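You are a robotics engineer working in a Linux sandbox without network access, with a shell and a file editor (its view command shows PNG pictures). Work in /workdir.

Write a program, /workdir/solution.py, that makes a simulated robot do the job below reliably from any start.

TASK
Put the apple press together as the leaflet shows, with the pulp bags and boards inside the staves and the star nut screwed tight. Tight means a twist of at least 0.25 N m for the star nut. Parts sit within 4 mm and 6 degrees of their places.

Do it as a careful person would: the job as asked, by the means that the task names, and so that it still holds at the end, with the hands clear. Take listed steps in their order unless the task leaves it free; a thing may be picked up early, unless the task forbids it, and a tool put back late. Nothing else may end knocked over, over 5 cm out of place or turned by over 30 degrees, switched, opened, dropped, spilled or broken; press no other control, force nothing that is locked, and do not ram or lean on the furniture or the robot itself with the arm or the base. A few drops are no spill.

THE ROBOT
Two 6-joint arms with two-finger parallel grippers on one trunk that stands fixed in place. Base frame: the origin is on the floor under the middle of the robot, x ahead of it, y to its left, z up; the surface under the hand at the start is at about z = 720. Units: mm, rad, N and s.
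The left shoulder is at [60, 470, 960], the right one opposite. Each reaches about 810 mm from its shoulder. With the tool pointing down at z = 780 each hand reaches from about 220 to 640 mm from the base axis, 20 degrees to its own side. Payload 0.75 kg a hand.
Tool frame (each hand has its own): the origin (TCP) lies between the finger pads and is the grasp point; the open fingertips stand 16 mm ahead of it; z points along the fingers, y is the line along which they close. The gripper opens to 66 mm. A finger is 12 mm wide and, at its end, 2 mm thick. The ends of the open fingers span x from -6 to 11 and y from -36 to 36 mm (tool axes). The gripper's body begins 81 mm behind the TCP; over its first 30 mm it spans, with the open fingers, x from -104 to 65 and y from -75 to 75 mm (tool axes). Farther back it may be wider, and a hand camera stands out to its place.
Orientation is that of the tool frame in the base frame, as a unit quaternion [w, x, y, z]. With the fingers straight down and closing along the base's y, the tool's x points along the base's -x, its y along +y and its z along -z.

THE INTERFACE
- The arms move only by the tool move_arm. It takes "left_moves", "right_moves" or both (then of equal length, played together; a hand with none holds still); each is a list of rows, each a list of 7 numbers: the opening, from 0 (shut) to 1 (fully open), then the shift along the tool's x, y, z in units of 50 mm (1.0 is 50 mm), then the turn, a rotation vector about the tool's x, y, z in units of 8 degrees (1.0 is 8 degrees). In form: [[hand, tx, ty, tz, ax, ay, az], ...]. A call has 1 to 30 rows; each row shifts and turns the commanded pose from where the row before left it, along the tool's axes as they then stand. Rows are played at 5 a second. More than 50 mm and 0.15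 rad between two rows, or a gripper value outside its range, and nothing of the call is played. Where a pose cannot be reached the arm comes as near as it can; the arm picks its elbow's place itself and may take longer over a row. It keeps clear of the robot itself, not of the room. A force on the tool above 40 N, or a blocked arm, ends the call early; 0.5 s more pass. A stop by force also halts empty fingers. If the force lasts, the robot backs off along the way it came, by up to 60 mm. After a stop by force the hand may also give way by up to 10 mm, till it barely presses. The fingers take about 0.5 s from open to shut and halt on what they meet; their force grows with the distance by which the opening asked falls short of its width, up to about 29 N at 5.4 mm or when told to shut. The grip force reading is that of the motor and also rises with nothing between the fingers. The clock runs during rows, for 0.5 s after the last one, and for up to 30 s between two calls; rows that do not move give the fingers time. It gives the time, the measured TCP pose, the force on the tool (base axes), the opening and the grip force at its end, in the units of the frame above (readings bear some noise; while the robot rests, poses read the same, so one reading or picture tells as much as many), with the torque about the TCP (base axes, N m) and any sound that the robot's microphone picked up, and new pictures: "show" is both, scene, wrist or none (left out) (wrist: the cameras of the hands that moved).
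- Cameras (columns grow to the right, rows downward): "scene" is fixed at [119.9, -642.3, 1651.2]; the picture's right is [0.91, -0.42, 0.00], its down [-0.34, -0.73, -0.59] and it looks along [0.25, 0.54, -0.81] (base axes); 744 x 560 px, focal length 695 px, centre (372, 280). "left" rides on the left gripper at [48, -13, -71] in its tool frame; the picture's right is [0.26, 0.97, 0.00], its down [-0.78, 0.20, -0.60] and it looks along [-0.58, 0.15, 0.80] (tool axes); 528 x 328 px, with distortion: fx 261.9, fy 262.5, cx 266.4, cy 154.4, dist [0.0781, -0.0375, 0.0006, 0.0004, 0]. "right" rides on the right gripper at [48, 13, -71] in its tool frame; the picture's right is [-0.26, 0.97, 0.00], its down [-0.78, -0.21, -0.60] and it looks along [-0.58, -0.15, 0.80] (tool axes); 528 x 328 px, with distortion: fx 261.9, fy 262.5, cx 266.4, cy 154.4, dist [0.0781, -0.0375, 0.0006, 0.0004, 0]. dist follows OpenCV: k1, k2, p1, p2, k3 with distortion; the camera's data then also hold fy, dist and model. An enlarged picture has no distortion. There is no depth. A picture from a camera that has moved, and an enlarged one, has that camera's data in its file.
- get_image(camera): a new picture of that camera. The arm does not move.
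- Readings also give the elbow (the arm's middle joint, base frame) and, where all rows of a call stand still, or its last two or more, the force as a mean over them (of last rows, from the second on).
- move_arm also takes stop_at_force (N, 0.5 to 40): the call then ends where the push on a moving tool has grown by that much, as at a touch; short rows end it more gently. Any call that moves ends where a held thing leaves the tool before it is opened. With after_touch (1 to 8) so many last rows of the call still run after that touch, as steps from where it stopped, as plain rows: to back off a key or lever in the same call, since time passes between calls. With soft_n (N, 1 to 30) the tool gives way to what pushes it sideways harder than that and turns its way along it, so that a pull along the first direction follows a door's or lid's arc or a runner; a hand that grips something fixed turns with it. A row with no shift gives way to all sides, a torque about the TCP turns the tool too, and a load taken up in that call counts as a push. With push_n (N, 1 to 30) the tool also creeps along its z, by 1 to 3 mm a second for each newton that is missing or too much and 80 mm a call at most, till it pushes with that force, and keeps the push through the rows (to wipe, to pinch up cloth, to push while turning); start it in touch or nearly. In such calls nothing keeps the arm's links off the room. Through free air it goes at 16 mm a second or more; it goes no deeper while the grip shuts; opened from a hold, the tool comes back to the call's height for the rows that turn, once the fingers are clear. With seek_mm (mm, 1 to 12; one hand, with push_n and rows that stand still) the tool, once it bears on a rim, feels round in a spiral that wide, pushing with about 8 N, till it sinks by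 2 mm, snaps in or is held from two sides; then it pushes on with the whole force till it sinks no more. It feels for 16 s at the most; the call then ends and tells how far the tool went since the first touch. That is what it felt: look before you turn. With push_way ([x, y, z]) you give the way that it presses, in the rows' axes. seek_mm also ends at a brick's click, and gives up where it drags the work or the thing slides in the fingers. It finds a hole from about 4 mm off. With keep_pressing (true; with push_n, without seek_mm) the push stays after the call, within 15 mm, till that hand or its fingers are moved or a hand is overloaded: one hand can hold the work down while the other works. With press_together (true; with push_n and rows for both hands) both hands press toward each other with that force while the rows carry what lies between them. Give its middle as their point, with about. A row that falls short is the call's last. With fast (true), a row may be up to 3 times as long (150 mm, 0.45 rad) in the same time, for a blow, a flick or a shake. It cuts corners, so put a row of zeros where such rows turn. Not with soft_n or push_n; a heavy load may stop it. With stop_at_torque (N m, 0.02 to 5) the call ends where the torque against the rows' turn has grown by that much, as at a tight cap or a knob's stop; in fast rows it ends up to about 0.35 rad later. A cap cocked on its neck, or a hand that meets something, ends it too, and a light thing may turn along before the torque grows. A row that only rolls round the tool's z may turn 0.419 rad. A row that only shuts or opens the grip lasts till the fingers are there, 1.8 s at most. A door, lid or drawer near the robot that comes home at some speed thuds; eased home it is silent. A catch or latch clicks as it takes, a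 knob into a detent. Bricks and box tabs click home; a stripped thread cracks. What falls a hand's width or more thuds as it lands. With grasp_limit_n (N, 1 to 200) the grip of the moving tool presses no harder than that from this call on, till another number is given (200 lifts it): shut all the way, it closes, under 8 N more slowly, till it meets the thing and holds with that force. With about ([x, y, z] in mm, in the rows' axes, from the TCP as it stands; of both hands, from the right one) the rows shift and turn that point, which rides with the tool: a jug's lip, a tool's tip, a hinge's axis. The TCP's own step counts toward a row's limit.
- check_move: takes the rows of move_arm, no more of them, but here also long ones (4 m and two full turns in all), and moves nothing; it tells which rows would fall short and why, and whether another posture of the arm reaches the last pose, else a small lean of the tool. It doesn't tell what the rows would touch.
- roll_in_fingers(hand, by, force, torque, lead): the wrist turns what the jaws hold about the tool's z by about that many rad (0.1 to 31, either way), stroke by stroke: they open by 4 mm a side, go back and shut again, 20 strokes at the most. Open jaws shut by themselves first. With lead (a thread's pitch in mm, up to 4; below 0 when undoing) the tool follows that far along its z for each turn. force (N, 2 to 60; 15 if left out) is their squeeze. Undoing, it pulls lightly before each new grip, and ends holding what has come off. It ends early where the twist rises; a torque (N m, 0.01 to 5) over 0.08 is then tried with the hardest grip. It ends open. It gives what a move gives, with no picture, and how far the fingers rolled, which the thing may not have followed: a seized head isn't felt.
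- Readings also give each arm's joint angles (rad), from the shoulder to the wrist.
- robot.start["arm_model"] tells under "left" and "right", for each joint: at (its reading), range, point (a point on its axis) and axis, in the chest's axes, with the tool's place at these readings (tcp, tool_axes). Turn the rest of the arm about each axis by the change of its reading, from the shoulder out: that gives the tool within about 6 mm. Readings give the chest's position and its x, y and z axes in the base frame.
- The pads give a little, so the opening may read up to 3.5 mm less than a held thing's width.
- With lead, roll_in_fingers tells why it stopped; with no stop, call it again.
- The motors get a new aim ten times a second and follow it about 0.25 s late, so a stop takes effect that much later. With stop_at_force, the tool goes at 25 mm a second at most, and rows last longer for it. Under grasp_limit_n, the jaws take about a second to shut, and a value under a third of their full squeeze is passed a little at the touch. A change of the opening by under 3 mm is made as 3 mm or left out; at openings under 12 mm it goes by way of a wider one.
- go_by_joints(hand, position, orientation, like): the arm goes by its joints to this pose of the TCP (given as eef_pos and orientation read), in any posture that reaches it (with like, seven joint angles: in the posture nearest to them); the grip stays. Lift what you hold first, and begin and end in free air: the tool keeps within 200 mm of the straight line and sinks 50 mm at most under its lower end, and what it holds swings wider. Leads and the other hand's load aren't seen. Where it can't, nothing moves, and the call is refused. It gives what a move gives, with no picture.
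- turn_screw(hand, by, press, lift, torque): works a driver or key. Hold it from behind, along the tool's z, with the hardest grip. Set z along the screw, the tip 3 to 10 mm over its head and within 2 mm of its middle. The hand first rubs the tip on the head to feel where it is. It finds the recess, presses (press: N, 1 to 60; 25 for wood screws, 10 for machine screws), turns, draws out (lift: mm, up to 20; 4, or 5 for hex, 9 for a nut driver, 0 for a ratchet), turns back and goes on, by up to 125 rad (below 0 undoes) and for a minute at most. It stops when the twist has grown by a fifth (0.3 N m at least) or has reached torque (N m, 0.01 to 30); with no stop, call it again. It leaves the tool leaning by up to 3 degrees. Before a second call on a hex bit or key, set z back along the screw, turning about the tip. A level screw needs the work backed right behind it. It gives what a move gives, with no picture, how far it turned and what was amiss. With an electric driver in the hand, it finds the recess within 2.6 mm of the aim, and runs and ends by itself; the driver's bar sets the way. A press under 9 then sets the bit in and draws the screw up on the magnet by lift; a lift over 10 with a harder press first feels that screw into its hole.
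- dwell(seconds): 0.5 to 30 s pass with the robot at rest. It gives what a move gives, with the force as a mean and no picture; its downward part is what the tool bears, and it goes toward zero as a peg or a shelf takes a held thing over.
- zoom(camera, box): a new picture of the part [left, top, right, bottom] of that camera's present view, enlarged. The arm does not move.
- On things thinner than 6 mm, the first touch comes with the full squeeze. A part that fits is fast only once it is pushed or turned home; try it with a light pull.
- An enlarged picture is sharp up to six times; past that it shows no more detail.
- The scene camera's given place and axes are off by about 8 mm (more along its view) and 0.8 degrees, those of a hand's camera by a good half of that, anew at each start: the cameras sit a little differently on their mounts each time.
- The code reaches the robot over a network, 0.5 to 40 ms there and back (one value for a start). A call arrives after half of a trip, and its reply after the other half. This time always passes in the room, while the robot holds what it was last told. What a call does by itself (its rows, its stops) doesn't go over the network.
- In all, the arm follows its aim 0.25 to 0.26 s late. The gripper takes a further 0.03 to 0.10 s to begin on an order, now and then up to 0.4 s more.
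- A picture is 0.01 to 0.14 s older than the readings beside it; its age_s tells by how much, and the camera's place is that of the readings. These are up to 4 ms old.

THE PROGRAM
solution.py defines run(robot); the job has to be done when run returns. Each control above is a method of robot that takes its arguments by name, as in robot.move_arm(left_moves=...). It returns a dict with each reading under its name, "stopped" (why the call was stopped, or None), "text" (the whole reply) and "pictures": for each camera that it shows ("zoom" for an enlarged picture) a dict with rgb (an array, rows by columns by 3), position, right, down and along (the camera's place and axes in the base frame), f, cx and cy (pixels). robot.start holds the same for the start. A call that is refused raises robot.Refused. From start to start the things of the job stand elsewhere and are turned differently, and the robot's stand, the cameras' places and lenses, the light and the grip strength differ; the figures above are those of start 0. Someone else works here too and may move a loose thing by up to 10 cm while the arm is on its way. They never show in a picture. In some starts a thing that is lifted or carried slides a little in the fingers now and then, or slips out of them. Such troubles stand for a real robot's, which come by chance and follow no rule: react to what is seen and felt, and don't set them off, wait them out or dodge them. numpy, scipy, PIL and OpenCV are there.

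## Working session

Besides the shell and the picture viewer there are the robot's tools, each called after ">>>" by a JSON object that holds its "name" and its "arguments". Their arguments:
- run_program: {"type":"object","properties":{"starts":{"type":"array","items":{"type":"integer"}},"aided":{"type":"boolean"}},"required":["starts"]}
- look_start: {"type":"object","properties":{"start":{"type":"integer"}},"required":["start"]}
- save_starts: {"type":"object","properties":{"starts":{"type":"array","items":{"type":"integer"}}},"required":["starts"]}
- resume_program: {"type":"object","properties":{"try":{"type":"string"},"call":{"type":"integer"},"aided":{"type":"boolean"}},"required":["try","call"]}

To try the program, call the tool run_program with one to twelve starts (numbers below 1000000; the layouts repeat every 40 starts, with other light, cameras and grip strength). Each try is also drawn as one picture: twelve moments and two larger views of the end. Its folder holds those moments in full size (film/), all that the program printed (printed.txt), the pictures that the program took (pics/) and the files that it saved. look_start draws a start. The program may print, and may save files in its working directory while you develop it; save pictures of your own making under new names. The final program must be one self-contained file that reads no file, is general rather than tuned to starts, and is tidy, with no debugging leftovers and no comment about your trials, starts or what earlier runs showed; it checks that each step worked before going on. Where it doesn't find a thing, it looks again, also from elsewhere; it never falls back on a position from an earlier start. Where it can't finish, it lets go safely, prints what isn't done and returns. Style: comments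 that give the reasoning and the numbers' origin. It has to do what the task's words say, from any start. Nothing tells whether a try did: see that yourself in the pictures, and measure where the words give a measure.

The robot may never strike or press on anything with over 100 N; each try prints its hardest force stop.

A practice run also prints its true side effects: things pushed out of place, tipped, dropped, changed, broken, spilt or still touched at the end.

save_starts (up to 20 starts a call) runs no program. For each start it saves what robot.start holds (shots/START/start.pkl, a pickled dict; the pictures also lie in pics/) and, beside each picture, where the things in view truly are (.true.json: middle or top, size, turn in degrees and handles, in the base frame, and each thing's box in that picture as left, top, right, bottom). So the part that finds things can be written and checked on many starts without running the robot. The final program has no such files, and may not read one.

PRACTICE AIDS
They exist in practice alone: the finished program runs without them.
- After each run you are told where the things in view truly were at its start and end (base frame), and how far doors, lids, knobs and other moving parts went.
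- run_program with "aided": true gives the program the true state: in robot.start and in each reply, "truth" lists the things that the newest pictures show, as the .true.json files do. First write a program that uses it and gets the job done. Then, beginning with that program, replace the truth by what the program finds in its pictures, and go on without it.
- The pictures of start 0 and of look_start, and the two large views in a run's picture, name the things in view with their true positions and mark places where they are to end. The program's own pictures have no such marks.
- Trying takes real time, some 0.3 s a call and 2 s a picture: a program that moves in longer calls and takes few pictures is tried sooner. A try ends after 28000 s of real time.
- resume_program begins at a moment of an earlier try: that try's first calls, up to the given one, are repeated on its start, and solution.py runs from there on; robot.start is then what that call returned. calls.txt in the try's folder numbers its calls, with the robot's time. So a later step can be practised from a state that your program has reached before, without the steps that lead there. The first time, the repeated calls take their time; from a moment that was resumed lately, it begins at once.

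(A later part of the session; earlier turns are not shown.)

```bash
cd /workdir; sed -n 280,312p src/p72_survey.py; cat src/p75_hands.py
```

```text
            false = self.confirm(tried)
            self.things = [t for t in self.things if t not in false]
            missing = [t for t in missing if t not in self.things]
        return missing

    def find_leaflet(self):
        """It stands behind the pan, higher than anything else."""
        x, y = self.pan.T[:2, 3]
        pictures = []
        for arm in self.arms * 2:
            q = self.viewpoint(arm, np.array([[x + 250, y, TABLE + 110]]), (430, 600), (25, 55),
                               lambda T, _: -3 * T[:, 0, 2])
            if q is not None:
                self.go(arm, q)
                pictures.append(self.picture(arm.camera).freeze())
                self.go(arm, HOME)
            if len(pictures) > 1:
                for value, T in self.candidates(LEAFLET, pictures, (x + 150, x + 480, y - 300, y + 300), 4, TABLE)[:1]:
                    if value > LIKE_ENOUGH:
                        self.add(LEAFLET, T, spread(2, 1))
                        self.unexplored = UNEXPLORED[:1]
                        return
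        raise Stuck("the leaflet was not found")

    def best_views(self, pictures, kind, T):
        return sorted(pictures, key=lambda p: -unhidden(p, apply(T, kind.mesh.points[::7])).sum())[:4]

    def find_rack(self, pictures):
        """The staves and the work board that they stand on."""
        def wooden(T):
            points = apply(T, ring(rectangle(100, 200) + [170, 0], 0))
            return np.mean([0] + [v for p in pictures for v in p.colour_of(points, "beech")[unhidden(p, points)]])



# ---------------------------------------------------------------- handling

PRESS = 16.0        # mm by which a command may lead a thing that is held up; the soft arm then presses with 10 to 20 N


class Lost(Exception):
    """A thing is not where it was thought to be, on the table or in the hand."""

    def __init__(self, thing):
        super().__init__(f"a {thing.kind.name} is not where it was")
        self.thing = thing


def misfit(thing, T):
    """How far (mm, degrees) a thing is from a pose, or from the nearest that its symmetry makes the same."""
    D = inv(T) @ thing.T
    period = GRASPS[thing.kind].period
    twist = 0 if thing.kind in (BLOCK, WASHER, NUT) else math.degrees(wrap(heading(D), period))
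    off = thing.middle - apply(T, thing.kind.mesh.middle)
    off[2] = max(abs(off[2]) - 2.5, 0)      # what it rests on sets its height, which pictures tell to 2.5 mm
    return np.array([np.linalg.norm(off), math.hypot(lean(D), twist)])


def wound(T, nut, angle):
    """The pose T as it is carried along when a nut at the pose `nut` is turned clockwise down its thread."""
    x, y = nut[:2, 3]
    return shift(x, y, -PITCH * angle / (2 * math.pi)) @ turn(Z, -angle) @ shift(-x, -y) @ T


class Hands(Planner):
    """Taking things up and putting them down, under the eyes of all three cameras."""

    def __init__(self, robot):
        super().__init__(robot)
        self.sighted = {}       # each camera's pose when it was last corrected by the pan

    # Looking.

    def sees(self, camera, thing):
        return self.in_sight(camera.T, camera, samples(thing), self.bodies(but=[thing]) + self.robot_solids())

    def pictures_of(self, thing):
        """New pictures from those cameras that have a thing in sight, each first corrected by the pan if it can be."""
        pictures = []
        for camera in self.cameras:
            if self.sees(camera, thing) > 0.2:
                fresh = camera in self.sighted and apart(camera.T, self.sighted[camera])[0] < 10
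                if (thing is not self.pan and not fresh and self.sees(camera, self.pan) > 0.2
                        and self.sight_pan([self.picture(camera, samples(self.pan))])):
                    self.sighted[camera] = camera.T
                pictures.append(self.picture(camera, samples(thing), 14))
        return pictures

    def look(self, thing, doubts, about=None, least=LIKE_ENOUGH - 0.05):
        """Fit a thing anew, allowing that it has moved by each of `doubts` in turn.  Returns whether it was seen.

        A wider doubt wins only by a clearly better fit, as it gives more room to a false one.
        """
        pictures = self.pictures_of(thing)
        if not pictures:
            return False
        before, best = self.belief.P.copy(), (least - 0.05, None, None)
        for doubt in doubts:
            thing.loosen(doubt, about)
            fit = self.fit(thing, pictures)
            if fit.likeness > best[0] + 0.05:
                best = fit.likeness, fit, self.belief.P
            self.belief.P = before.copy()
            if fit.likeness > 0.5 and fit.surprise < 4.5:
                break
        if best[1]:
            self.belief.P = best[2]
            best[1].accept()
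        return bool(best[1])

    def look_in_hand(self, arm):
        """See how a thing sits in the fingers now: it can slide along the pads and turn between them."""
        thing = arm.load
        doubts = [spread((1, 0.2, 1), (0.3, 1.5, 0.3)), spread((4, 0.5, 4), (1.5, 6, 1.5)), spread((8, 1, 8), (4, 18, 4))]
        if arm.dropped:
            raise Lost(thing)
        return self.look(thing, doubts, arm.tool @ shift(*PAD))

    def check_pan(self):
        """The pan stands free, so it may have been shifted with all that is in it."""
        shares = {camera: self.sees(camera, self.pan) for camera in self.cameras}
        # Filled, it shows mostly faint edges: its likeness is then about 0.3, and under 0.1 if it is 3 mm off.
        if self.look(self.pan, [spread((mm, mm, 0), (0, 0, mm / 2)) for mm in (0.15, 3, 14)], least=0.2):
            self.sighted.update({camera: camera.T for camera in shares if shares[camera] > 0.2})
        elif max(shares.values()) > 0.5:
            raise Lost(self.pan)

    def watch(self, arm, points, postures, thing, anew=False):
        """Have the other hand's camera on these points of a thing, well clear of these postures of this arm.

        A held thing turns most easily about the line along which the fingers close, which shows best along that line.
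        """
        other, closing = self.other(arm), arm.tool_at(postures[0])[:3, 1]
        avoid = Placed([s for q in postures for s in arm.with_load(q)])
        screens = arm.solids(postures[0])
        eye = other.camera.T
        if (not anew and np.linalg.norm(eye[:3, 3] - points.mean(0)) < 400 and abs(eye[:3, 2] @ closing) > 0.4
                and Placed(other.solids()).gap(avoid, 40) >= 40
                and self.in_sight(eye, other.camera, points, self.bodies([thing]) + screens + other.solids()) > 0.7):
            return

        def cost(T, _):
            sameness = np.maximum(0, 1 - np.linalg.norm(T[:, :3, 3] - eye[:3, 3], axis=1) / 150)
            return -2.5 * np.abs(T[:, :3, 2] @ closing) + 5 * anew * sameness

        for share, far in ((0.85, 340), (0.6, 430), (0.35, 600)):
            q = self.viewpoint(other, points, (210, far), (10, 60), cost, share, [thing], avoid, screens)
            way = q is not None and self.route(other, other.q, q)
            if way:
                return other.follow(other.through(way))
        self.go(other, HOME)

    # Taking.

    def approach(self, arm, T):
        """Go to a tool pose, the other arm drawing back if it stands too near."""
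        q, other = arm.joints_for(T), self.other(arm)
        if Placed(arm.with_load(q)).gap(Placed(other.solids()), 35) < 35:
            self.go(other, HOME)
        self.go(arm, q)

    def bring(self, arm, T, onward, point, within, tries):
        """Home in on the tool pose T till a point (tool axes) is so near its line towards the pose `onward`.

        Returns how near it came.
        """
        way = unit(onward[:3, 3] - T[:3, 3])
        for k in range(tries + 1):
            miss = apply(arm.tool, point) - apply(T, point)
            aside = np.linalg.norm(np.cross(miss, way))
            if (aside < within * (1 + 0.25 * max(k - 3, 0)) and abs(miss @ way) < 2.5) or k == tries:
                return aside
            arm.home_in(T, onward)

    def hover(self, arm, T, opening, thing, leeway):
        """Go to a tool pose near a thing.  Returns whether that is still within `leeway` (mm, degrees) of its place."""
        if abs(arm.opening - opening) > 3:
            arm.set_opening(opening)
        arm.anchor()
        self.approach(arm, T)
        planned = thing.T
        if not self.look(thing, [spread((1, 1, 0.3), (0.3, 0.3, 1)), spread((6, 6, 1), (1, 1, 8))]):
            raise Lost(thing)
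        return (np.array(apart(thing.T, planned)) < leeway).all()

    def reach(self, transfer):
        """Bring the open fingers round a thing.  Returns False if it is no longer where the plan took it to be."""
        arm, thing = transfer.arm, transfer.source.thing
        opening = min(transfer.width + 2 * transfer.source.room, FULL_OPENING)
        if not self.hover(arm, thing.T @ transfer.grasp @ shift(z=-BACK), opening, thing, (6, 8)):
            return False
        tool = thing.T @ transfer.grasp
        # The hand is put in line while its fingertips are still short of the thing, and once more round it.
        for short, within in ((26, 1.5), (0, 2.0)):
            arm.glide(tool @ shift(z=-short), speed=0.35)
            self.bring(arm, tool @ shift(z=-short), tool @ shift(z=10), PAD, within, 3)
        return True

    def take(self, transfer):
        arm, berth, thing = transfer.arm, transfer.source, transfer.source.thing
        if not self.reach(transfer):
            return False
        if not arm.pinch(transfer.width):
            self.let_go(arm, transfer.width + 2 * berth.room)
            raise Lost(thing)
        self.hold(arm, thing)
        # Pinched askew, it may or may not turn square to the pads.
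        askew = math.degrees(math.acos(np.abs(transfer.grasp[:3, 1]).max()))
        thing.loosen(spread(0, (0, 0, 0.6 * askew)), thing.T @ pose(apply(transfer.grasp, PAD)))
        arm.glide(*[w @ arm.tool for w in berth.way], speed=0.35)
        return True

    def hold(self, arm, thing):
        """The pads centre the thing and turn it square to them; along them it may be anywhere near."""
        arm.load, arm.gripped = thing, arm.width
        thing.put(thing.T, spread(0, 0), arm)
        thing.loosen(spread((2, 1.2, 2), (1.5, 3, 2)), arm.tool @ shift(*PAD))

    # Putting down.

    def let_go(self, arm, opening):
        if arm.load:
            arm.load.put(arm.load.T, spread(1, 1))
        arm.load = None
        arm.set_opening(opening)
        arm.glide(arm.tool @ shift(z=-BACK), gain=0)

    def arrive(self, transfer):
        """Bring the held thing to just over the mouth of its berth.  Returns False if the plan no longer holds."""
        arm, berth, thing = transfer.arm, transfer.target, transfer.arm.load

        def tool(way):
            return way @ transfer.goal @ inv(thing.local)

        def steady():
            """Whether the thing is seen, and sits in the fingers much as the plan took it to."""
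            if not self.look_in_hand(arm):
                self.watch(arm, points, postures, thing, anew=True)
                if not self.look_in_hand(arm):
                    raise Lost(thing)
            return (np.array(apart(inv(thing.local), transfer.grasp)) < (4, 4)).all()

        low, high = berth.way[0], berth.way[-1]
        postures = [arm.joints_for(tool(w)) for w in berth.way + [shift(z=60) @ high]]
        postures += self.sweep(arm, tool(np.eye(4)), transfer.goal, berth.stroke)
        points = np.r_[samples(thing, low @ transfer.goal), samples(thing, high @ transfer.goal)]
        self.watch(arm, points, postures, thing)
        self.check_pan()
        if (np.array(apart(self.pan.T, berth.landmark)) > (5, 4)).any():
            return False
        if berth.seat:
            transfer.goal = self.pan.T @ inv(berth.landmark) @ transfer.goal
        self.approach(arm, tool(high))
        if not steady():
            return False
        arm.glide(*[tool(w) for w in berth.way[::-1]], speed=0.35, gain=0.4)
        within = berth.seat.within if berth.seat else 3
        if steady() and self.bring(arm, tool(low), tool(np.eye(4)), thing.local[:3, 3], within, 6) < within + 1.2:
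            return True
        arm.glide(*[w @ inv(low) @ arm.tool for w in berth.way[1:]], speed=0.35, gain=0)
        return False

    def sink(self, arm, goal, height):
        """Push the held thing down, by its command, till it would be so high over the pose `goal` or is held up."""
        while True:
            left = arm.load.T[2, 3] - goal[2, 3] - height
            step = min(left, PRESS - arm.lead)
            if step > 1:
                arm.nudge(*[-Z * s for s in np.linspace(0, step, math.ceil(step / 3) + 1)[1:]])
            if step <= 1 or step == left:
                return arm.load.T[2, 3] - goal[2, 3]

    def enter(self, arm, goal, mouth):
        """Get the held thing through the mouth of its seat.  Returns whether it went in.

        Where it catches, the soft arm presses it on the rim with some 7 N while a small circle finds the opening.
        """
        height = self.sink(arm, goal, max(mouth - 11, 0))
        for radius in (2.5, 3.5):
            if height > mouth - 5.5:
                arm.nudge(*[radius * (rot(Z * rad(a)) @ X) for a in range(0, 361, 45)], np.zeros(3))
                height = arm.load.T[2, 3] - goal[2, 3]
        return height <= mouth - 5.5

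    def sweep(self, arm, T, nut, angle):
        """Postures all through a stroke from the tool pose T, and drawn back from those."""
        return [arm.joints_for(wound(T, nut, a) @ shift(z=z))
                for a in np.arange(0, angle + 0.01, rad(30)) for z in (0, -BACK)]

    def wind(self, arm, T, nut, angle, pace=7, **options):
        """Take the tool from pose T round a nut at that pose, at so many degrees a row."""
        poses = [wound(T, nut, angle * share) for share in eased(abs(angle) / rad(pace))]
        arm.follow(list(arm.joints_for(np.array(poses))), **options)

    def deliver(self, transfer, leeway):
        """Put the held thing down within `leeway` (mm, degrees) of its berth.  Returns False if it is still held."""
        if not self.arrive(transfer):
            return False
        arm, berth, thing, goal = transfer.arm, transfer.target, transfer.arm.load, transfer.goal
        mouth = berth.seat.mouth if berth.seat else 0
        if not mouth or self.enter(arm, goal, mouth):
            # Pressed hard, the arm would give way sideways and drag the thing along.
            if self.sink(arm, goal, -1.0) > 2.5 and mouth:
                self.sink(arm, goal, -2.0)
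            if berth.stroke:
                self.wind(arm, shift(z=-2) @ goal @ inv(thing.local), goal, berth.stroke, gain=0)
            if self.look_in_hand(arm) and (misfit(thing, goal) < leeway).all():
                self.let_go(arm, arm.gripped + 1 + 2 * berth.room)
                return True
        rise = shift(z=goal[2, 3] - thing.T[2, 3])
        arm.glide(*[w @ rise @ arm.tool for w in berth.way], speed=0.3, gain=0)
        return False
```

```bash
cd /workdir; cat src/p70_grasps.py src/p80_shoves.py
```

```text
# ------------------------------------------------------------------ grasps

PAD = np.array([3.0, 0.0, 10.0])    # the middle of the finger pads, in the tool's axes
BACK = 42.0                         # mm that the open hand comes in and draws off along its fingers


class Grasps:
    """The ways to pinch a kind of thing, and the turns after which the thing is the same as before.

    Each of `lines` is (point between the pads, closing direction, width, cost).  The hand comes from above,
    leaning about the closing direction by each of `tilts` (degrees), and either way round.  The thing is the same
    after each turn by `period` degrees and, if it is `reversible`, upside down.
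    """

    def __init__(self, kind, lines, tilts, period, reversible=False):
        self.period = rad(period)
        ends = [np.eye(4)] + [shift(z=2 * kind.mesh.middle[2]) @ turn(Y, math.pi)] * reversible
        self.symmetries = np.array([turn(Z, rad(a)) @ end for end in ends for a in range(0, 360, period)])
        body, rows = Placed([(s, np.eye(4)) for s in kind.solids]), []
        for point, closing, width, cost in lines:
            for tilt in tilts:
                ahead = rot(closing * rad(tilt)) @ -Z
                for y in (closing, -closing):
                    R = np.c_[np.cross(y, ahead), y, ahead]
                    G = pose(point - R @ PAD, R)
                    if Placed(hand_solids(G, width)[2:]).gap(body, 6) >= 6:
                        rows.append((G, width, cost))
        self.poses, self.widths, self.costs = (np.array(column) for column in zip(*rows))

    def only(self, G, width):
        """The same thing with this one grasp."""
        single = copy.copy(self)
        single.poses, single.widths, single.costs = G[None], np.array([width]), np.zeros(1)
        return single


def half_round_lines(r, flat, z, cost=0.0):
    """From flat to round face.  The spindle stands at the flat's middle, so the finger has to go in beside it."""
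    lines = []
    for x in (0, 11, -11, 16, -16, 21, -21):
        top = math.sqrt(r * r - max(abs(x) - 3, 0) ** 2)
        lines.append(((x, (top + flat) / 2, z), Y, top - flat, cost + abs(x) / 20))
    return lines


def slanting_lines(r, flat, z):
    """Along a radius, askew to the flat face.  They hold less well, but the hand can lean in other directions."""
    lines = []
    for degrees in (12, -12, 22, -22, 32, -32):
        closing, near = rot(Z * rad(degrees)) @ Y, flat / math.cos(rad(degrees)) - 5 * abs(math.tan(rad(degrees)))
        lines.append((closing * (r + near) / 2 + Z * z, closing, r - near, 1.5 + abs(degrees) / 8))
    return lines


TILTS = range(-80, 81, 8)
STAVE_TOP = STAVE_LENGTH - 8
GRASPS = {
    # The lines off the stave's middle are for one that lies: they keep the fingertips off the table.
    STAVE: Grasps(STAVE, [((0, 0, STAVE_TOP), X, 10, 0), ((0, 0, STAVE_TOP), Y, 22, 0.8),
                          ((4, 0, STAVE_TOP), Y, 22, 1.6), ((-4, 0, STAVE_TOP), Y, 22, 1.6)], TILTS, 180, True),
    BAG: Grasps(BAG, half_round_lines(50, 9, 76) + slanting_lines(50, 9, 76), TILTS, 360, True),
    BOARD: Grasps(BOARD, half_round_lines(52, 8, 10.5) + half_round_lines(52, 8, 12.5, 0.7)
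                  + slanting_lines(52, 8, 10.5), TILTS, 360, True),
    BLOCK: Grasps(BLOCK, [((0, 0, 21), X, 56, 0)], TILTS, 15, True),
    WASHER: Grasps(WASHER, [((0, 0, 8.5), X, 42, 0)], TILTS, 15),
    NUT: Grasps(NUT, [((0, 0, 22), Y, 49, 0), ((0, 0, 22), X, 56, 0.6)], range(-176, 181, 8), 60),
    HOOP: Grasps(HOOP, [((66, 0, 35), X, 7, 0)], TILTS, 180)}


def strain(q, tools):
    """What speaks against postures: a leaning hand, and joints near their ends or the arm near its full stretch."""
    tilt = np.arccos(np.clip(-tools[..., 2, 2], -1, 1))
    room = np.minimum(q - Q_LOW, Q_HIGH - q)
    cost = 0.5 * tilt ** 2 + (np.maximum(0, 1 - room / [0.2, 0.2, 0.4, 0.4, 0.3, 0.3]) ** 2).sum(-1)
    return np.where(reachable(q, 0.03) & (tilt < rad(88)), cost, np.inf)


class Berth:
    """A pose at which a thing is taken or left, and what each grasp of each arm would cost there.

    `way` are the shifts (base axes) that lead the held thing from there into free air, `room` is how far each
    open finger stands off the thing, `toll` is what speaks against the berth itself, and the hand has to be able
    to turn the thing there by the angle `stroke`, clockwise.
    """

    def __init__(self, cell, thing, T, way, room, toll=0.0, seat=None, stroke=0.0):
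        self.cell, self.thing, self.T, self.room, self.toll, self.seat = cell, thing, T, room, toll, seat
        self.way, self.grasps, self.known, self.stroke = [pose(w) for w in way], GRASPS[thing.kind], {}, stroke
        self.landmark = cell.pan.T

    def survey(self, arm, grasps):
        """Postures and their strain for every symmetry and grasp, heedless of obstacles, and each grasp's least."""
        if (arm, grasps) not in self.known:
            tools = (self.T @ grasps.symmetries)[:, None] @ grasps.poses
            turned = [self.T @ turn(Z, -a) @ inv(self.T) @ tools for a in np.arange(self.stroke, 0.01, -rad(20))]
            tools = np.array([w @ tools for w in self.way[::-1]] + [tools @ shift(z=-BACK), tools] + turned[::-1]
                             + [t @ shift(z=-BACK) for t in turned[:1]])
            q = arm.joints_for(tools)
            steady = np.abs(np.diff(q, axis=0)).max((0, 3)) < 1.0
            cost = strain(q, tools)
            cost = np.where(steady, (cost[len(self.way) + 1] + cost.max(0)) / 2, np.inf)
            self.known[arm, grasps] = q, cost, cost.min(0)
        return self.known[arm, grasps]

    @cached_property
    def obstacles(self):
        return self.cell.obstacles(None, but=[self.thing])

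    def least(self, arm, grasps):
        """For each grasp, what it costs at the very least, as far as that has been worked out."""
        return self.survey(arm, grasps)[2]

    def cost(self, arm, grasps, k):
        """What grasp k costs with the obstacles in mind, and the symmetry to use."""
        if (arm, grasps, k) not in self.known:
            q, strains, least = self.survey(arm, grasps)
            width, best = grasps.widths[k], (np.inf, 0)
            for s in np.argsort(strains[:, k]):
                if strains[s, k] >= best[0]:
                    break
                fingers, rest = 6.0, 8.0        # clearances that are enough; much less is only a last resort
                for n, posture in list(enumerate(q[:, s, k]))[::-1]:
                    solids = arm.solids(posture, min(width + 2 * self.room * (n >= len(self.way)), FULL_OPENING))
                    fingers = Placed(solids[:2]).gap(self.obstacles, fingers)
                    rest = Placed(solids[2:]).gap(self.obstacles, rest) if fingers > 0 else 0
                    if rest < 5:
                        break
                else:
                    cramped = 1.5 * (1 - fingers / 6) ** 2 + 3 * max(0, 1 - fingers) + (8 - rest)
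                    best = min(best, (strains[s, k] + cramped, s))
            self.known[arm, grasps, k], least[k] = best, best[0]
        return self.known[arm, grasps, k]


class Held:
    """Stands in for a berth where the thing is in a hand already, or where any grasp will do."""

    def __init__(self, thing, grasps):
        self.thing, self.grasps, self.T, self.toll = thing, grasps, thing.T, 0.0

    def least(self, arm, grasps):
        return np.full(len(grasps.poses), 0 if self.thing.holder in (arm, None) else np.inf)

    def cost(self, arm, grasps, k):
        return 0.0, 0


class Transfer:
    """The cheapest way, if it costs less than `bound`, for an arm to bring a thing from a source to a target."""

    def __init__(self, arms, pairs, bound=np.inf):
        self.cost = np.inf
        options = []
        for source, target in pairs:
            for arm in arms:
                tolls = source.grasps.costs + source.toll + target.toll
                least = tolls + source.least(arm, source.grasps) + target.least(arm, source.grasps)
                options += [(least[k], tolls[k], k, arm, source, target) for k in np.flatnonzero(least < bound)]
        for least, toll, k, arm, source, target in sorted(options, key=lambda o: o[0]):
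            if least >= self.cost:
                break
            grasps = source.grasps
            there, end = target.cost(arm, grasps, k)
            here, start = source.cost(arm, grasps, k) if there < np.inf else (0, 0)
            if here + there + toll < min(self.cost, bound):
                self.cost, self.width = here + there + toll, grasps.widths[k]
                self.arm, self.source, self.target = arm, source, target
                self.symmetry, self.grasp = grasps.symmetries[start], grasps.poses[k]
                self.goal = target.T @ grasps.symmetries[end]

    def chosen(self):
        """Turn the thing's axes so that `grasp` is the tool's pose in them, and `goal` theirs at the end."""
        self.source.thing.relabel(self.symmetry)
        return self

    def __bool__(self):
        return bool(self.cost < np.inf)


# ------------------------------------------------------------------ shoves
# What no pinch can get hold of is first moved with the fingertips.  A toppled bag is wider than the fingers open,
# so it is steered to the work board and tipped up over that board's edge.  A flat thing that lies too far out
# is dragged nearer.

TIP = np.array([3.0, 0.0, 16.0])    # midway between the fingers' ends, in the tool's axes
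PUSHES = list(product((30, 70, 120), (130, -130, 320, -320, 1e5)))      # lengths and radii


def pointing(tilt, roll=0.0):
    """The tool with its fingertips at the origin, leaning from straight down towards x.  Angles in degrees."""
    return turn(Y, rad(180 - tilt)) @ turn(Z, rad(roll)) @ shift(*-TIP)


def bend(length, radius):
    """The pose reached by going so far along x while turning left with this radius."""
    return shift(y=radius) @ turn(Z, length / radius) @ shift(y=-radius)


def toppled(thing):
    return thing.kind is BAG and 45 < lean(thing.T) < 135


def footing(thing, axis):
    """A frame on the table under a thing's middle, x along one of the thing's axes, and how it would lie on that."""
    place = shift(*thing.middle[:2], TABLE) @ turn(Z, math.atan2(thing.T[1, axis], thing.T[0, axis]))
    return place, thing.kind.resting(inv(place) @ thing.T)


class Shove:
    """Tool poses that should leave a thing at `end`: in free air, just short of it, a row apart, and in free air."""

    def __init__(self, cell, thing, tools, opening, end):
        self.thing, self.opening, self.end, self.cost = thing, opening, end, np.inf
        ways = np.array([tools, tools @ shift(*TIP) @ turn(Z, math.pi) @ shift(*-TIP)])     # the hand either way round
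        options = [(strain(q, tools).max(), arm, tools, q) for arm in cell.arms
                   for tools, q in zip(ways, arm.joints_for(ways)) if np.abs(np.diff(q, axis=0)).max() < 0.5]
        for cost, arm, tools, q in sorted((o for o in options if o[0] < np.inf), key=lambda o: o[0]):
            obstacles = cell.obstacles(None, but=[thing])
            solids = (arm.solids(posture, opening) for posture in [*q[1:-2:4], *q[[-2, -1, 0]]])
            if all(Placed(s[:2]).gap(obstacles, 2) >= 2 and Placed(s[2:]).gap(obstacles, 8) >= 8 for s in solids):
                self.cost, self.arm, self.tools = cost, arm, tools
                break

    def __bool__(self):
        return bool(self.cost < np.inf)


class Shoves(Hands):
    """Planning and making shoves."""

    def open_lane(self, thing, poses):
        """Whether a thing can slide on through these poses, off a work board perhaps, but never against one."""
        corners, others = thing.kind.solids[0].corners, self.neighbours(thing)
        was_over, room = self.on_board(apply(poses[0], corners), 4).any(), Placed(thing.solids(poses[0])).gap(others, 6)
        for T in poses[1:]:
            over = self.on_board(apply(T, corners), -3).any()
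            if over > was_over or not self.uncluttered(apply(T, corners)) or Placed(thing.solids(T)).gap(others, 6) < room:
                return False
            was_over = over
        return True

    # A toppled bag.  It lies as `rest` on the frame `place`, and is pushed along that frame's x.

    def tipping(self, bag, place, rest, edge):
        """Push the bag's far end till its foot meets an edge, and on in an arc about that edge till it stands."""
        x, y, _ = (inv(edge) @ place)[:3, 3]
        pivot = edge @ shift(0, y, BOARD_TOP - TABLE)
        end = pivot @ turn(Y, math.pi / 2) @ inv(pivot) @ edge @ shift(-42.5, y) @ rest
        if not (-120 < x < -40 and abs(y) < 110 and abs(heading(inv(edge) @ place)) < rad(20)
                and self.open_lane(bag, [place @ rest, edge @ shift(-47, y) @ rest])
                and Placed(bag.solids(end)).gap(self.neighbours(bag), 20) >= 20):
            return None
        # The tips start 24 mm up its end face, 6 mm short of it.  These radii keep them on it with 5 to 15 N.
        arc = [pivot @ pose(rot(Y * rad(a)) @ X * -np.interp(a, (10, 45, 80), (80, 78, 84)))
               @ pointing(np.interp(a, (14, 60), (30, 20))) for a in np.linspace(10, 97, 13)]
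        # Where something is in a finger's way, the tips keep closer together and off the middle, and start steeper.
        for (short, up, tilt), (opening, aside) in product(((53, 24, 30), (51, 28, 16)),
                                                           ((20, 0), (14, 0), (14, 6), (14, -6), (14, 11), (14, -11))):
            start = pose(apply(place, (-short, 0, up)), edge[:3, :3]) @ pointing(tilt)
            shares = np.arange(0, 1, 7 / apart(arc[0], start)[0])
            tools = [start @ shift(z=-55), *(nudged(start, difference(arc[0], start) * s) for s in shares), *arc,
                     shift(z=40) @ arc[-1]]
            shove = Shove(self, bag, pose(aside * edge[:3, 1]) @ tools, opening, end)
            if shove:
                shove.cost += abs(aside) / 6 + max(abs(y) - 75, 0) / 10     # near a corner it stands less firmly
                return shove
        return None

    def steering(self, bag, place, rest, length, radius):
        """Push the bag with the fingertips well apart, so that it follows them round a bend."""
        places = [place @ bend(s, radius) for s in range(-10, length + 1, 5)]
        level = self.level_under(BAG, places[-1], rest)
        if not (level and self.open_lane(bag, [p @ rest for p in places[2::4] + places[-1:]])):
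            return None
        # Its end is flat and high.  Its side is met low down, or it would roll; there it either slopes or overhangs.
        low = 12 + (BOARD_TOP - TABLE) * self.on_board(place[None, :3, 3])[0]
        x, z, tilt = (47, 25, 30) if abs(rest[0, 2]) > 0.7 else (50, low, 15) if rest[2, 1] > 0 else (36, low, 50)
        tools = np.array(places + [places[-3]]) @ shift(-x, 0, z) @ pointing(tilt)
        tools = np.array([tools[0] @ shift(z=-55), *tools, tools[-1] @ shift(z=-55)])
        return Shove(self, bag, tools, 44, shift(z=level - TABLE) @ places[-1] @ rest)

    def righting(self, bag):
        """The first shove on the best way to stand a bag up: some pushes, as in parking, and then the tip."""
        quarters = [turn(Z, rad(90 * k)) for k in range(4)]
        edges = [footing(*self.all_of(MAT), 0)[0] @ quarter @ shift(-135) for quarter in quarters]

        place, rest = footing(bag, 2)
        goals = [edge @ shift(-75, y) for edge in edges for y in range(-90, 91, 30)
                 if self.tipping(bag, edge @ shift(-75, y), rest, edge)]
        goals = np.reshape(goals, (-1, 4, 4))

        def remoteness(T):
            far = np.linalg.norm(goals[:, :2, 3] - apply(T, BAG.mesh.middle)[:2], axis=1)
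            return np.min(np.maximum(far - 25, 0) / 35 + 2.5 * np.abs(goals[:, :3, 1] @ T[:3, 2]), initial=20)

        # The most promising way is followed up first, and a push is worked out only when its turn has come.
        queue, been, best = [(0, 0, place, rest, None, None)], set(), (np.inf, None)
        while queue and queue[0][0] < best[0] and len(been) < 300:
            _, cost, place, rest, push, first = queue.pop(0)
            there = place @ bend(*push) if push else place
            key = (*np.round(there[:2, 3] / 20), *np.round((there @ rest)[:2, 2] * 4))
            shove = push and key not in been and self.steering(bag, place, rest, *push)
            if push and not shove:
                continue
            been.add(key)
            cost, first = cost + (shove.cost / 2 if push else 0), first or shove
            for place, rest in [(there @ quarter, inv(quarter) @ rest) for quarter in quarters]:
                lengthwise = abs(rest[0, 2]) > 0.7
                for tip in filter(None, (self.tipping(bag, place, rest, edge) for edge in edges if lengthwise)):
                    best = min(best, (cost + tip.cost, first or tip), key=lambda b: b[0])
                for push in PUSHES:
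                    further = cost + (1 if lengthwise else 1.4) + push[0] / 200
                    queue.append((further + remoteness(place @ bend(*push) @ rest), further, place, rest, push, first))
            queue.sort(key=lambda entry: entry[0])
        return best[1]

    # A flat thing out of reach.

    def holds_on(self, thing, arm):
        """Tool poses and openings with which one pad's edge bears on a thing's top and the other finger hangs free.

        The fingers are slippery but for their pads, which face each other.  So the hand leans, and is rolled so that
        one finger is the lower by most of the thing's height.
        """
        points, body = apply(thing.T, thing.kind.mesh.points), Placed(thing.solids())
        rim, drop = points[points[:, 2] > points[:, 2].max() - 2.5], min(np.ptp(points[:, 2]) - 5, 12)
        away = thing.middle - shoulder(arm.sign)
        for point in rim[::len(rim) // 16 + 1]:
            point = point + 9 * unit((thing.middle - point) * [1, 1, 0])
            for tilt, aside, roll in product((28, 36, 44, 52), (0, 20, -20), (90, 65, 115)):
                opening = drop / (math.sin(rad(tilt)) * math.sin(rad(roll)))
                T = (pose(point) @ turn(Z, math.atan2(away[1], away[0]) + rad(aside)) @ pointing(tilt, roll)
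                     @ shift(y=-opening / 2))
                if opening > 12 and Placed(hand_solids(T, opening)[1:2]).gap(body, 4) >= 4:
                    yield T, opening

    def dragging(self, thing):
        """The drag that best brings a flat thing towards where it can be taken."""
        arm, (place, rest), drags = self.nearest_arm(thing.middle), footing(thing, 0), []
        home = unit((shoulder(arm.sign) - thing.middle) * [1, 1, 0])
        for degrees, length in product(range(-90, 91, 30), (40, 70, 100)):
            way = [pose(rot(Z * rad(degrees)) @ home * s) for s in range(0, length + 1, 5)]
            if self.level_under(thing.kind, way[-1] @ place, rest) and self.open_lane(thing, way[::2] @ thing.T):
                taking = self.taking(Berth(self, thing, way[-1] @ thing.T, LIFT, 8.5))
                drags.append((min(taking, 3 * DETOUR) + abs(degrees) / 60 - way[-1][:3, 3] @ home / 100, way))
        holds = list(self.holds_on(thing, arm))
        for _, way in sorted(drags, key=lambda d: d[0])[:4]:
            path = np.array([shift(z=30), shift(z=8), *way, shift(z=40) @ way[-1]])
            best = min((Shove(self, thing, path @ T, opening, way[-1] @ thing.T) for T, opening in holds),
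                       key=lambda shove: shove.cost, default=None)
            if best:
                best.tools[2:-1] = shift(z=-8) @ best.tools[2:-1]       # the soft arm then presses with about 6 N
                return best
        return None

    def coaxing(self, things):
        """A shove for one of these things, if none of them can be taken well as it lies."""
        if any(not toppled(thing) and self.taking(self.source(thing)) < 3 * DETOUR for thing in things):
            return None
        for thing in things:
            flat = thing.kind in (BOARD, BLOCK, WASHER) and not 15 < lean(thing.T) < 165
            shove = self.righting(thing) if toppled(thing) else flat and self.dragging(thing)
            if shove:
                return shove
        return None

    def make(self, shove):
        """Returns False if the thing is no longer where the plan took it to be."""
        arm, tools = shove.arm, shove.tools
        self.go(self.other(arm), HOME)
        if not self.hover(arm, tools[0], shove.opening, shove.thing, (3, 4)):
            return False
        arm.glide(tools[1], speed=0.3)
        self.bring(arm, tools[1], tools[3], TIP, 1.5, 3)
        arm.glide(tools[2], speed=0.15, gain=0)
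        arm.follow(list(arm.joints_for(tools[3:-1])), gain=0)
        arm.glide(tools[-1], speed=0.15, gain=0)
        shove.thing.put(shove.end, spread(4, 4))
        return True
```

```bash
cd /workdir; cat src/p30_shapes.py src/p40_belief.py src/p65_search.py
```

```text
# ------------------------------------------------------------------ shapes
# Sizes are those of the parts themselves, measured in calibrated close-up pictures.  A part's origin
# is the middle of its underside as it stands in the finished press (the pan's: on the table).

TABLE = 720.0           # table top, from the robot's description
BOARD_TOP = 729.0       # the parts are laid out on and beside two 9 mm work boards
FLOOR = 30.0            # the pan's floor, over the table
POCKET_RADIUS = 61.0    # twelve pockets, every 30 degrees from the rib
POCKET_TOP = 48.5
SPINDLE_TOP = 180.0
STAVE_LENGTH = 120.0
PITCH = 2.0             # of the spindle's thread


class Kind:
    """A sort of thing: its look (mesh, colour), the convex solids that it fills, and the ways it can lie.

    Each of `rests` is (turn about x, turn about z before that, turn after which it looks the same), in degrees.
    The mesh is true to about `vague` mm, which no number of edges in a picture can make up for.
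    """

    def __init__(self, name, colour, rests, faces, solids=None, vague=0.3, **look):
        self.name, self.colour, self.vague = name, colour, vague
        self.mesh = Mesh(*faces, **look)
        self.solids = [Solid(s) for s in (faces if solids is None else solids)]
        self.rests = [(self.resting(turn(X, rad(over)) @ turn(Z, rad(round_z))), rad(period))
                      for over, round_z, period in rests]

    def resting(self, T):
        """The pose T, shifted so that the thing stands on the origin."""
        x, y, _ = apply(T, self.mesh.middle)
        return shift(-x, -y, -apply(T, self.mesh.corners)[:, 2].min()) @ T


def half_round(r, flat, n):
    a = np.linspace(math.asin(flat / r), math.pi - math.asin(flat / r), n)
    return r * np.c_[np.cos(a), np.sin(a)]


def bored_disc(r, height):
    return lathe([(r, 0), (r, height), (8.7, height), (6.7, height - 2), (6.7, 0)], 32, closed=True)


def fence(inner, outer, z0, z1):
    return loft([ring(outer, z0), ring(outer, z1), ring(inner, z1), ring(inner, z0)], closed=True)


def pan_kind():
    """Its rib lies along x and its spout points along -y; what is drawn of it looks the same every 30 degrees."""
    pocket = fence(rectangle(10.5, 22.5), rectangle(17.5, 29.6), FLOOR, POCKET_TOP)
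    faces = [lathe([(87, 24), (91.2, 45.8), (90.7, 45.8), (84.5, FLOOR)], 48),
             lathe([(6, FLOOR), (6, SPINDLE_TOP - 1), (5, SPINDLE_TOP)], 16)]
    faces += [apply(turn(Z, rad(30 * k)) @ shift(POCKET_RADIUS), pocket) for k in range(12)]
    solids = [lathe([(94, 0), (94, POCKET_TOP)], 16), lathe([(6.2, FLOOR), (6.2, SPINDLE_TOP)], 12),
              box(-8, 8, -116, -90, 0, 37)]
    return Kind("pan", "red", [(0, 0, 30)], faces, solids, vague=0.15)


LUGS = [box(x - 3.5, x + 3.5, -12.5, 12.5, 20, 45) for x in (66, -66)]


def hoop_kind():
    """A skirt that goes round the staves, a rim that lies on them, and two lugs on its x axis."""
    band = lathe([(72.5, 0), (72.5, 20), (55, 20), (55, 17), (69, 17), (69, 0)], 48, closed=True)
    sectors = [apply(turn(Z, rad(30 * k)), prism([[73, -19.5], [73, 19.5], [54, 14.5], [54, -14.5]], 0, 20))
               for k in range(12)]
    return Kind("hoop", "red", [(0, 0, 180)], [band] + LUGS, sectors + LUGS, vague=0.4)


def nut_kind():
    a = np.arange(36) * rad(10)
    star = ((24.5 + 3.7 * np.cos(6 * a)) * np.array([np.cos(a), np.sin(a)])).T
    hub = lathe([(14, 0), (14, 14)], 16)
    return Kind("nut", "black", [(0, 0, 60), (180, 0, 60), (90, 0, 360), (53, 0, 360)],
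                [prism(star, 14, 28), hub], [prism(star[::6], 14, 28), hub], vague=0.6, spacing=2.0, relief=0.15)


PAN, HOOP, NUT = pan_kind(), hoop_kind(), nut_kind()
STAVE = Kind("stave", "oak", [(90, 90, 180), (90, 0, 180)], [box(-5, 5, -11, 11, 0, STAVE_LENGTH)],
             vague=0.2, spacing=2.5, rounding=1.5)
BAG = Kind("bag", "cream", [(0, 0, 360), (90, 0, 180), (90, 180, 180), (90, 162, 360)],
           [prism(half_round(50, 9, 21), 0, 85)], [prism(half_round(50, 9, 11), 0, 85)], vague=0.6, rounding=4.0)
BOARD = Kind("board", "oak", [(0, 0, 360)], [prism(half_round(52, 8, 21), 0, 16)],
             [prism(half_round(52, 8, 11), 0, 16)], rounding=1.2)
BLOCK = Kind("block", "walnut", [(0, 0, 1), (90, 0, 180)], [bored_disc(28, 28.5)], [prism(circle(28, 16), 0, 28.5)])
WASHER = Kind("washer", "grey", [(0, 0, 1)], [bored_disc(21, 12)], [prism(circle(21, 16), 0, 12)])

# The staves wait in two rows of six sockets.
SOCKETS = [shift(x, y) for x in (-31, 31) for y in range(-110, 111, 44)]
RACK = Kind("rack", "oak", [(0, 0, 180)], [apply(T, STAVE.mesh.quads) for T in SOCKETS], spacing=5.0, rounding=1.5)
TRAY = Kind("rack's board", "beech", [], [apply(T, fence(rectangle(13, 26), rectangle(19, 32), 0, 10)) for T in SOCKETS],
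            [box(-60, 250, -135, 135, TABLE - BOARD_TOP, 0), box(-41, -21, -127, 127, 0, 11),
             box(21, 41, -127, 127, 0, 11)], spacing=6.0)
MAT = Kind("work board", "beech", [(0, 0, 90)], [prism(rectangle(270, 270), 0, BOARD_TOP - TABLE)], spacing=6.0)
# An A3 card that leans back by 30 degrees on a foot.
LEAFLET = Kind("leaflet", "white", [(0, 0, 360)],
               [loft([ring(oblong(x - 2, x + 2, -211, 211), z) for x, z in ((0, 0), (147, 257))])],
               [loft([ring(oblong(-4, 195, -214, 214), 0), ring(oblong(143, 153, -214, 214), 260)])], spacing=10.0)


def finger(side):
    sections = [(-75, -21, 21, 6, 27), (-43, -27, 27, 5, 27), (16, -2, 8, 0, 1.5)]     # z, x from, to, y from, to
    return Solid(loft([ring(oblong(x0, x1, *sorted((side * y0, side * y1))), z) for z, x0, x1, y0, y1 in sections]))


FULL_OPENING = 66.0
FINGERS = [finger(1), finger(-1)]
# In the tool's axes: the fingers' rail, the gripper's body, and the housings on either side of it.
PALM = [Solid(b) for b in (box(-20, 20, -75, 75, -100, -73), box(-40, 30, -38, 38, -175, -90),
                           box(-118, -30, -24, 24, -140, -92))]
CAMERA_HOUSING = Solid(box(20, 63, -27, 27, -100, -72))
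# In the axes of the links: turret, upper arm, the two halves of the forearm, wrist.
LIMBS = [Solid(b) for b in (box(-50, 50, -62, 62, -127, 35), box(-30, 75, -52, 52, 0, 325),
                            box(-30, 30, -50, 50, -20, 200), box(-30, 30, -38, 38, 0, 115),
                            box(-25, 25, -36, 36, -20, 50))]


def hand_solids(T, opening):
    fingers = [(f, T @ shift(y=side * opening / 2)) for f, side in zip(FINGERS, (1, -1))]
    return fingers + [(s, T) for s in PALM + [CAMERA_HOUSING]]


def arm_solids(frames, opening):
    return hand_solids(frames[-1], opening) + list(zip(LIMBS[1:], frames[1:]))


# ------------------------------------------------------------------ belief
# The arms and cameras are some millimetres and degrees from where they read, anew at each start, while a
# stave has under a millimetre of play in its pocket.  So one Kalman filter holds the errors of both arms,
# all three cameras and every thing, and each picture of anything known corrects them all.

class Belief:
    """Covariance of all errors.  Each owner keeps its own values and takes corrections by correct()."""

    def __init__(self):
        self.P = np.zeros((0, 0))
        self.owners = []

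    def join(self, owner, spread):
        n = len(self.P)
        self.P = np.pad(self.P, (0, len(spread)))
        self.owners.append(owner)
        block = slice(n, n + len(spread))
        self.restart(block, np.diag(np.square(spread)))
        return block

    def restart(self, block, covariance):
        self.P[block, :] = self.P[:, block] = 0
        self.P[block, block] = covariance

    def fade(self, block, keep, spread):
        """Keep so much of what is known of these errors; the rest is drawn anew."""
        self.P[block, :] *= keep[:, None]
        self.P[:, block] *= keep
        self.P[block, block] += np.diag(np.square(spread) * (1 - keep ** 2))

    def learn(self, A, noise, H, b):
        """Take in evidence (information H, gradient b) on the quantities A @ errors + noise."""
        PA = self.P @ A.T
        gain = PA @ np.linalg.inv(np.eye(len(b)) + H @ (A @ PA + noise))
        self.P -= gain @ H @ PA.T
        self.P = (self.P + self.P.T) / 2
        correction = gain @ b
        for owner in self.owners:
            owner.correct(correction[owner.block])


def spread(mm, deg):
    """Six standard deviations, from one or three each for shift and turn."""
    return np.r_[np.broadcast_to(mm, 3), np.radians(np.broadcast_to(deg, 3))]


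class Thing:
    """A thing in the room.  If a hand or the pan carries it, `local` is its pose in that one's axes."""

    def __init__(self, belief, kind, T, doubt):
        self.belief, self.kind, self.local, self.carrier = belief, kind, T, None
        self.block = belief.join(self, doubt)
        self.seat = None

    @property
    def T(self):
        return self.local if self.carrier is None else self.carrier.T @ self.local

    @property
    def middle(self):
        return apply(self.T, self.kind.mesh.middle)

    @property
    def holder(self):
        """The arm that holds it, if any."""
        return None if isinstance(self.carrier, Thing) else self.carrier

    def correct(self, d):
        self.local = moved(self.local, d)

    def put(self, T, doubt, carrier=None):
        """Believe it anew at T, give or take `doubt`."""
        self.carrier = carrier
        self.local = T if carrier is None else inv(carrier.T) @ T
        self.belief.restart(self.block, 0)
        self.loosen(doubt)

    def relabel(self, S):
        """Move its axes by S, as between two poses in which it looks the same."""
        A, P = adjoint(inv(S)), self.belief.P
        self.local = self.local @ S
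        P[self.block] = A @ P[self.block]
        P[:, self.block] = P[:, self.block] @ A.T

    def loosen(self, doubt, about=None):
        """Allow that it has moved by `doubt` in the frame `about`, or else in the base axes about its middle."""
        A = adjoint(inv(self.T) @ (pose(self.middle) if about is None else about)) * doubt
        self.belief.P[self.block, self.block] += A @ A.T

    def twist(self):
        """How its motion about the base origin depends on the errors."""
        A = np.zeros((6, len(self.belief.P))) if self.carrier is None else self.carrier.twist()
        A[:, self.block] = adjoint(self.T)
        return A

    def solids(self, T=None):
        T = self.T if T is None else T
        return [(s, T) for s in self.kind.solids]


def camera_pose(picture):
    u, _, v = np.linalg.svd(np.array([picture["right"], picture["down"], picture["along"]], float).T)
    return pose(picture["position"], u @ v)


class Camera:
    """The scene camera, or that of an arm (then `mount` is its pose in the tool's axes)."""

    def __init__(self, belief, name, picture, arm=None):
        self.belief, self.name, self.arm = belief, name, arm
        self.mount = camera_pose(picture) if arm is None else inv(arm.tool) @ camera_pose(picture)
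        self.f, self.centre = picture["f"], np.array([picture["cx"], picture["cy"]], float)
        self.size = np.array(picture["rgb"].shape[1::-1])
        self.scale, self.cast = 0.0, None
        # The mounts' errors as the robot's description gives them, and a little on the focal length.
        self.doubt = np.r_[spread((8, 8, 14), 0.9) if arm is None else spread((3.5, 3.5, 7), 0.4), 0.003]
        self.block = belief.join(self, self.doubt)

    @property
    def T(self):
        return self.mount if self.arm is None else self.arm.tool @ self.mount

    def correct(self, d):
        self.mount = moved(self.mount, d)
        self.scale += d[6]

    def twist(self):
        A = np.zeros((6, len(self.belief.P))) if self.arm is None else self.arm.twist()
        A[:, self.block.start:self.block.stop - 1] = adjoint(self.T)
        return A


# --------------------------------------------------------------- searching

def unhidden(picture, points, bodies=()):
    """Which points (base axes) a picture shows, not behind the robot or these bodies."""
    view = inv(picture.T)
    seen = apply(view, points)
    shown = picture.shows(seen)
    shown[shown] = ~hidden(seen[shown], [(b, view @ T) for b, T in picture.robot_solids + list(bodies)])
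    return shown


def sketch(picture, mesh, T):
    """A few points of a mesh's edges as a picture would show them, relative to the mesh's middle."""
    C = inv(picture.T) @ T
    index, outer = mesh.edges_from(inv(C)[:3, 3])
    points, outward = apply(C, mesh.points[index]), mesh.outward[index] @ C[:3, :3].T
    uv = picture.pixels(points)
    along = picture.pixels(points + 0.1 * mesh.tangents[index] @ C[:3, :3].T) - uv
    weights = np.cumsum(np.linalg.norm(along, axis=1) * mesh.lengths[index] * np.where(outer, 1.0, 0.5))
    count = int(30 + mesh.radius / 2)
    some = np.searchsorted(weights, (np.arange(count) + 0.5) / count * weights[-1])
    middle = picture.pixels(apply(C, mesh.middle))
    return (uv[some] - middle, direction_bins(along[some, ::-1] * [-1, 1]),
            picture.pixels(points[some] - 3 * outward[some]) - middle,
            picture.pixels((points + 5 * outward)[some[outer[some]]]) - middle)


def search(kind, pictures, region, level, count, rests=None):
    """The likeliest poses of a thing that lies at about this level in (x from, to, y from, to), best first.

    Wherever the pictures show its colour, its edges are laid over them in every way that it can lie.
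    """
    mesh, found = kind.mesh, []
    step = max(4.0, mesh.radius / 25)
    grid = np.stack(np.meshgrid(np.arange(*region[:2], step), np.arange(*region[2:], step)), -1).reshape(-1, 2)
    for rest, period in rests or kind.rests:
        places = np.c_[grid, np.full(len(grid), level + apply(rest, mesh.middle)[2])]
        shown = np.array([unhidden(p, places) for p in pictures])
        pixels = np.array([p.pixels(apply(inv(p.T), places)) for p in pictures], np.float32)
        px_per_mm = [p.f / np.linalg.norm(places[s] - p.T[:3, 3], axis=1).mean() if s.any() else 1
                     for p, s in zip(pictures, shown)]
        coloured = np.array([p.colour_at(uv, kind.colour, int(1.6 * mesh.radius * k) + 1)
                             for p, uv, k in zip(pictures, pixels, px_per_mm)]) > 0.16
        worth = np.flatnonzero((coloured & shown).sum(0) > 0.65 * shown.sum(0))
        turns = math.ceil(period * mesh.radius / (1.9 * step))
        ways = [turn(Z, period * k / turns) @ rest for k in range(turns)]
        # Within a tile the thing looks the same but for a shift.
        tiles = np.unique(grid[worth] // (20 * step), axis=0, return_inverse=True)[1].ravel()
        for tile in np.unique(tiles):
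            here = worth[tiles == tile]
            merit, views = np.zeros((turns, len(here))), np.full(len(here), 0.6)
            centre = shift(*grid[here].mean(0), level)
            for v in np.argsort(-shown[:, here].mean(1) * np.minimum(px_per_mm, 1.2))[:5]:
                if shown[v, here].any():
                    p, at, seen = pictures[v], pixels[v, here][:, None], shown[v, here]
                    blur = min((2, 4, 7), key=lambda b: abs(b - 0.75 * step * px_per_mm[v]))
                    views += seen
                    for k, way in enumerate(ways):
                        uv, bins, within, without = sketch(p, mesh, centre @ way)
                        merit[k] += seen * (p.edges_at(at + uv, bins, blur).mean(1)
                                            + 0.4 * p.colour_at(at + within, kind.colour).mean(1)
                                            - 0.15 * p.colour_at(at + without, kind.colour).mean(1))
            merit /= views
            for i in np.argsort(-merit.max(0))[:6]:
                found.append((merit[:, i].max(), shift(*grid[here[i]], level) @ ways[merit[:, i].argmax()], id(rest)))
    kept = []
    for merit, T, rest in sorted(found, key=lambda f: -f[0]):
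        if len(kept) < count and all(r != rest or apart(T @ shift(*mesh.middle), K @ shift(*mesh.middle))[0]
                                     > 0.3 * mesh.radius for K, r in kept):
            kept.append((T, rest))
    return [T for T, _ in kept]
```

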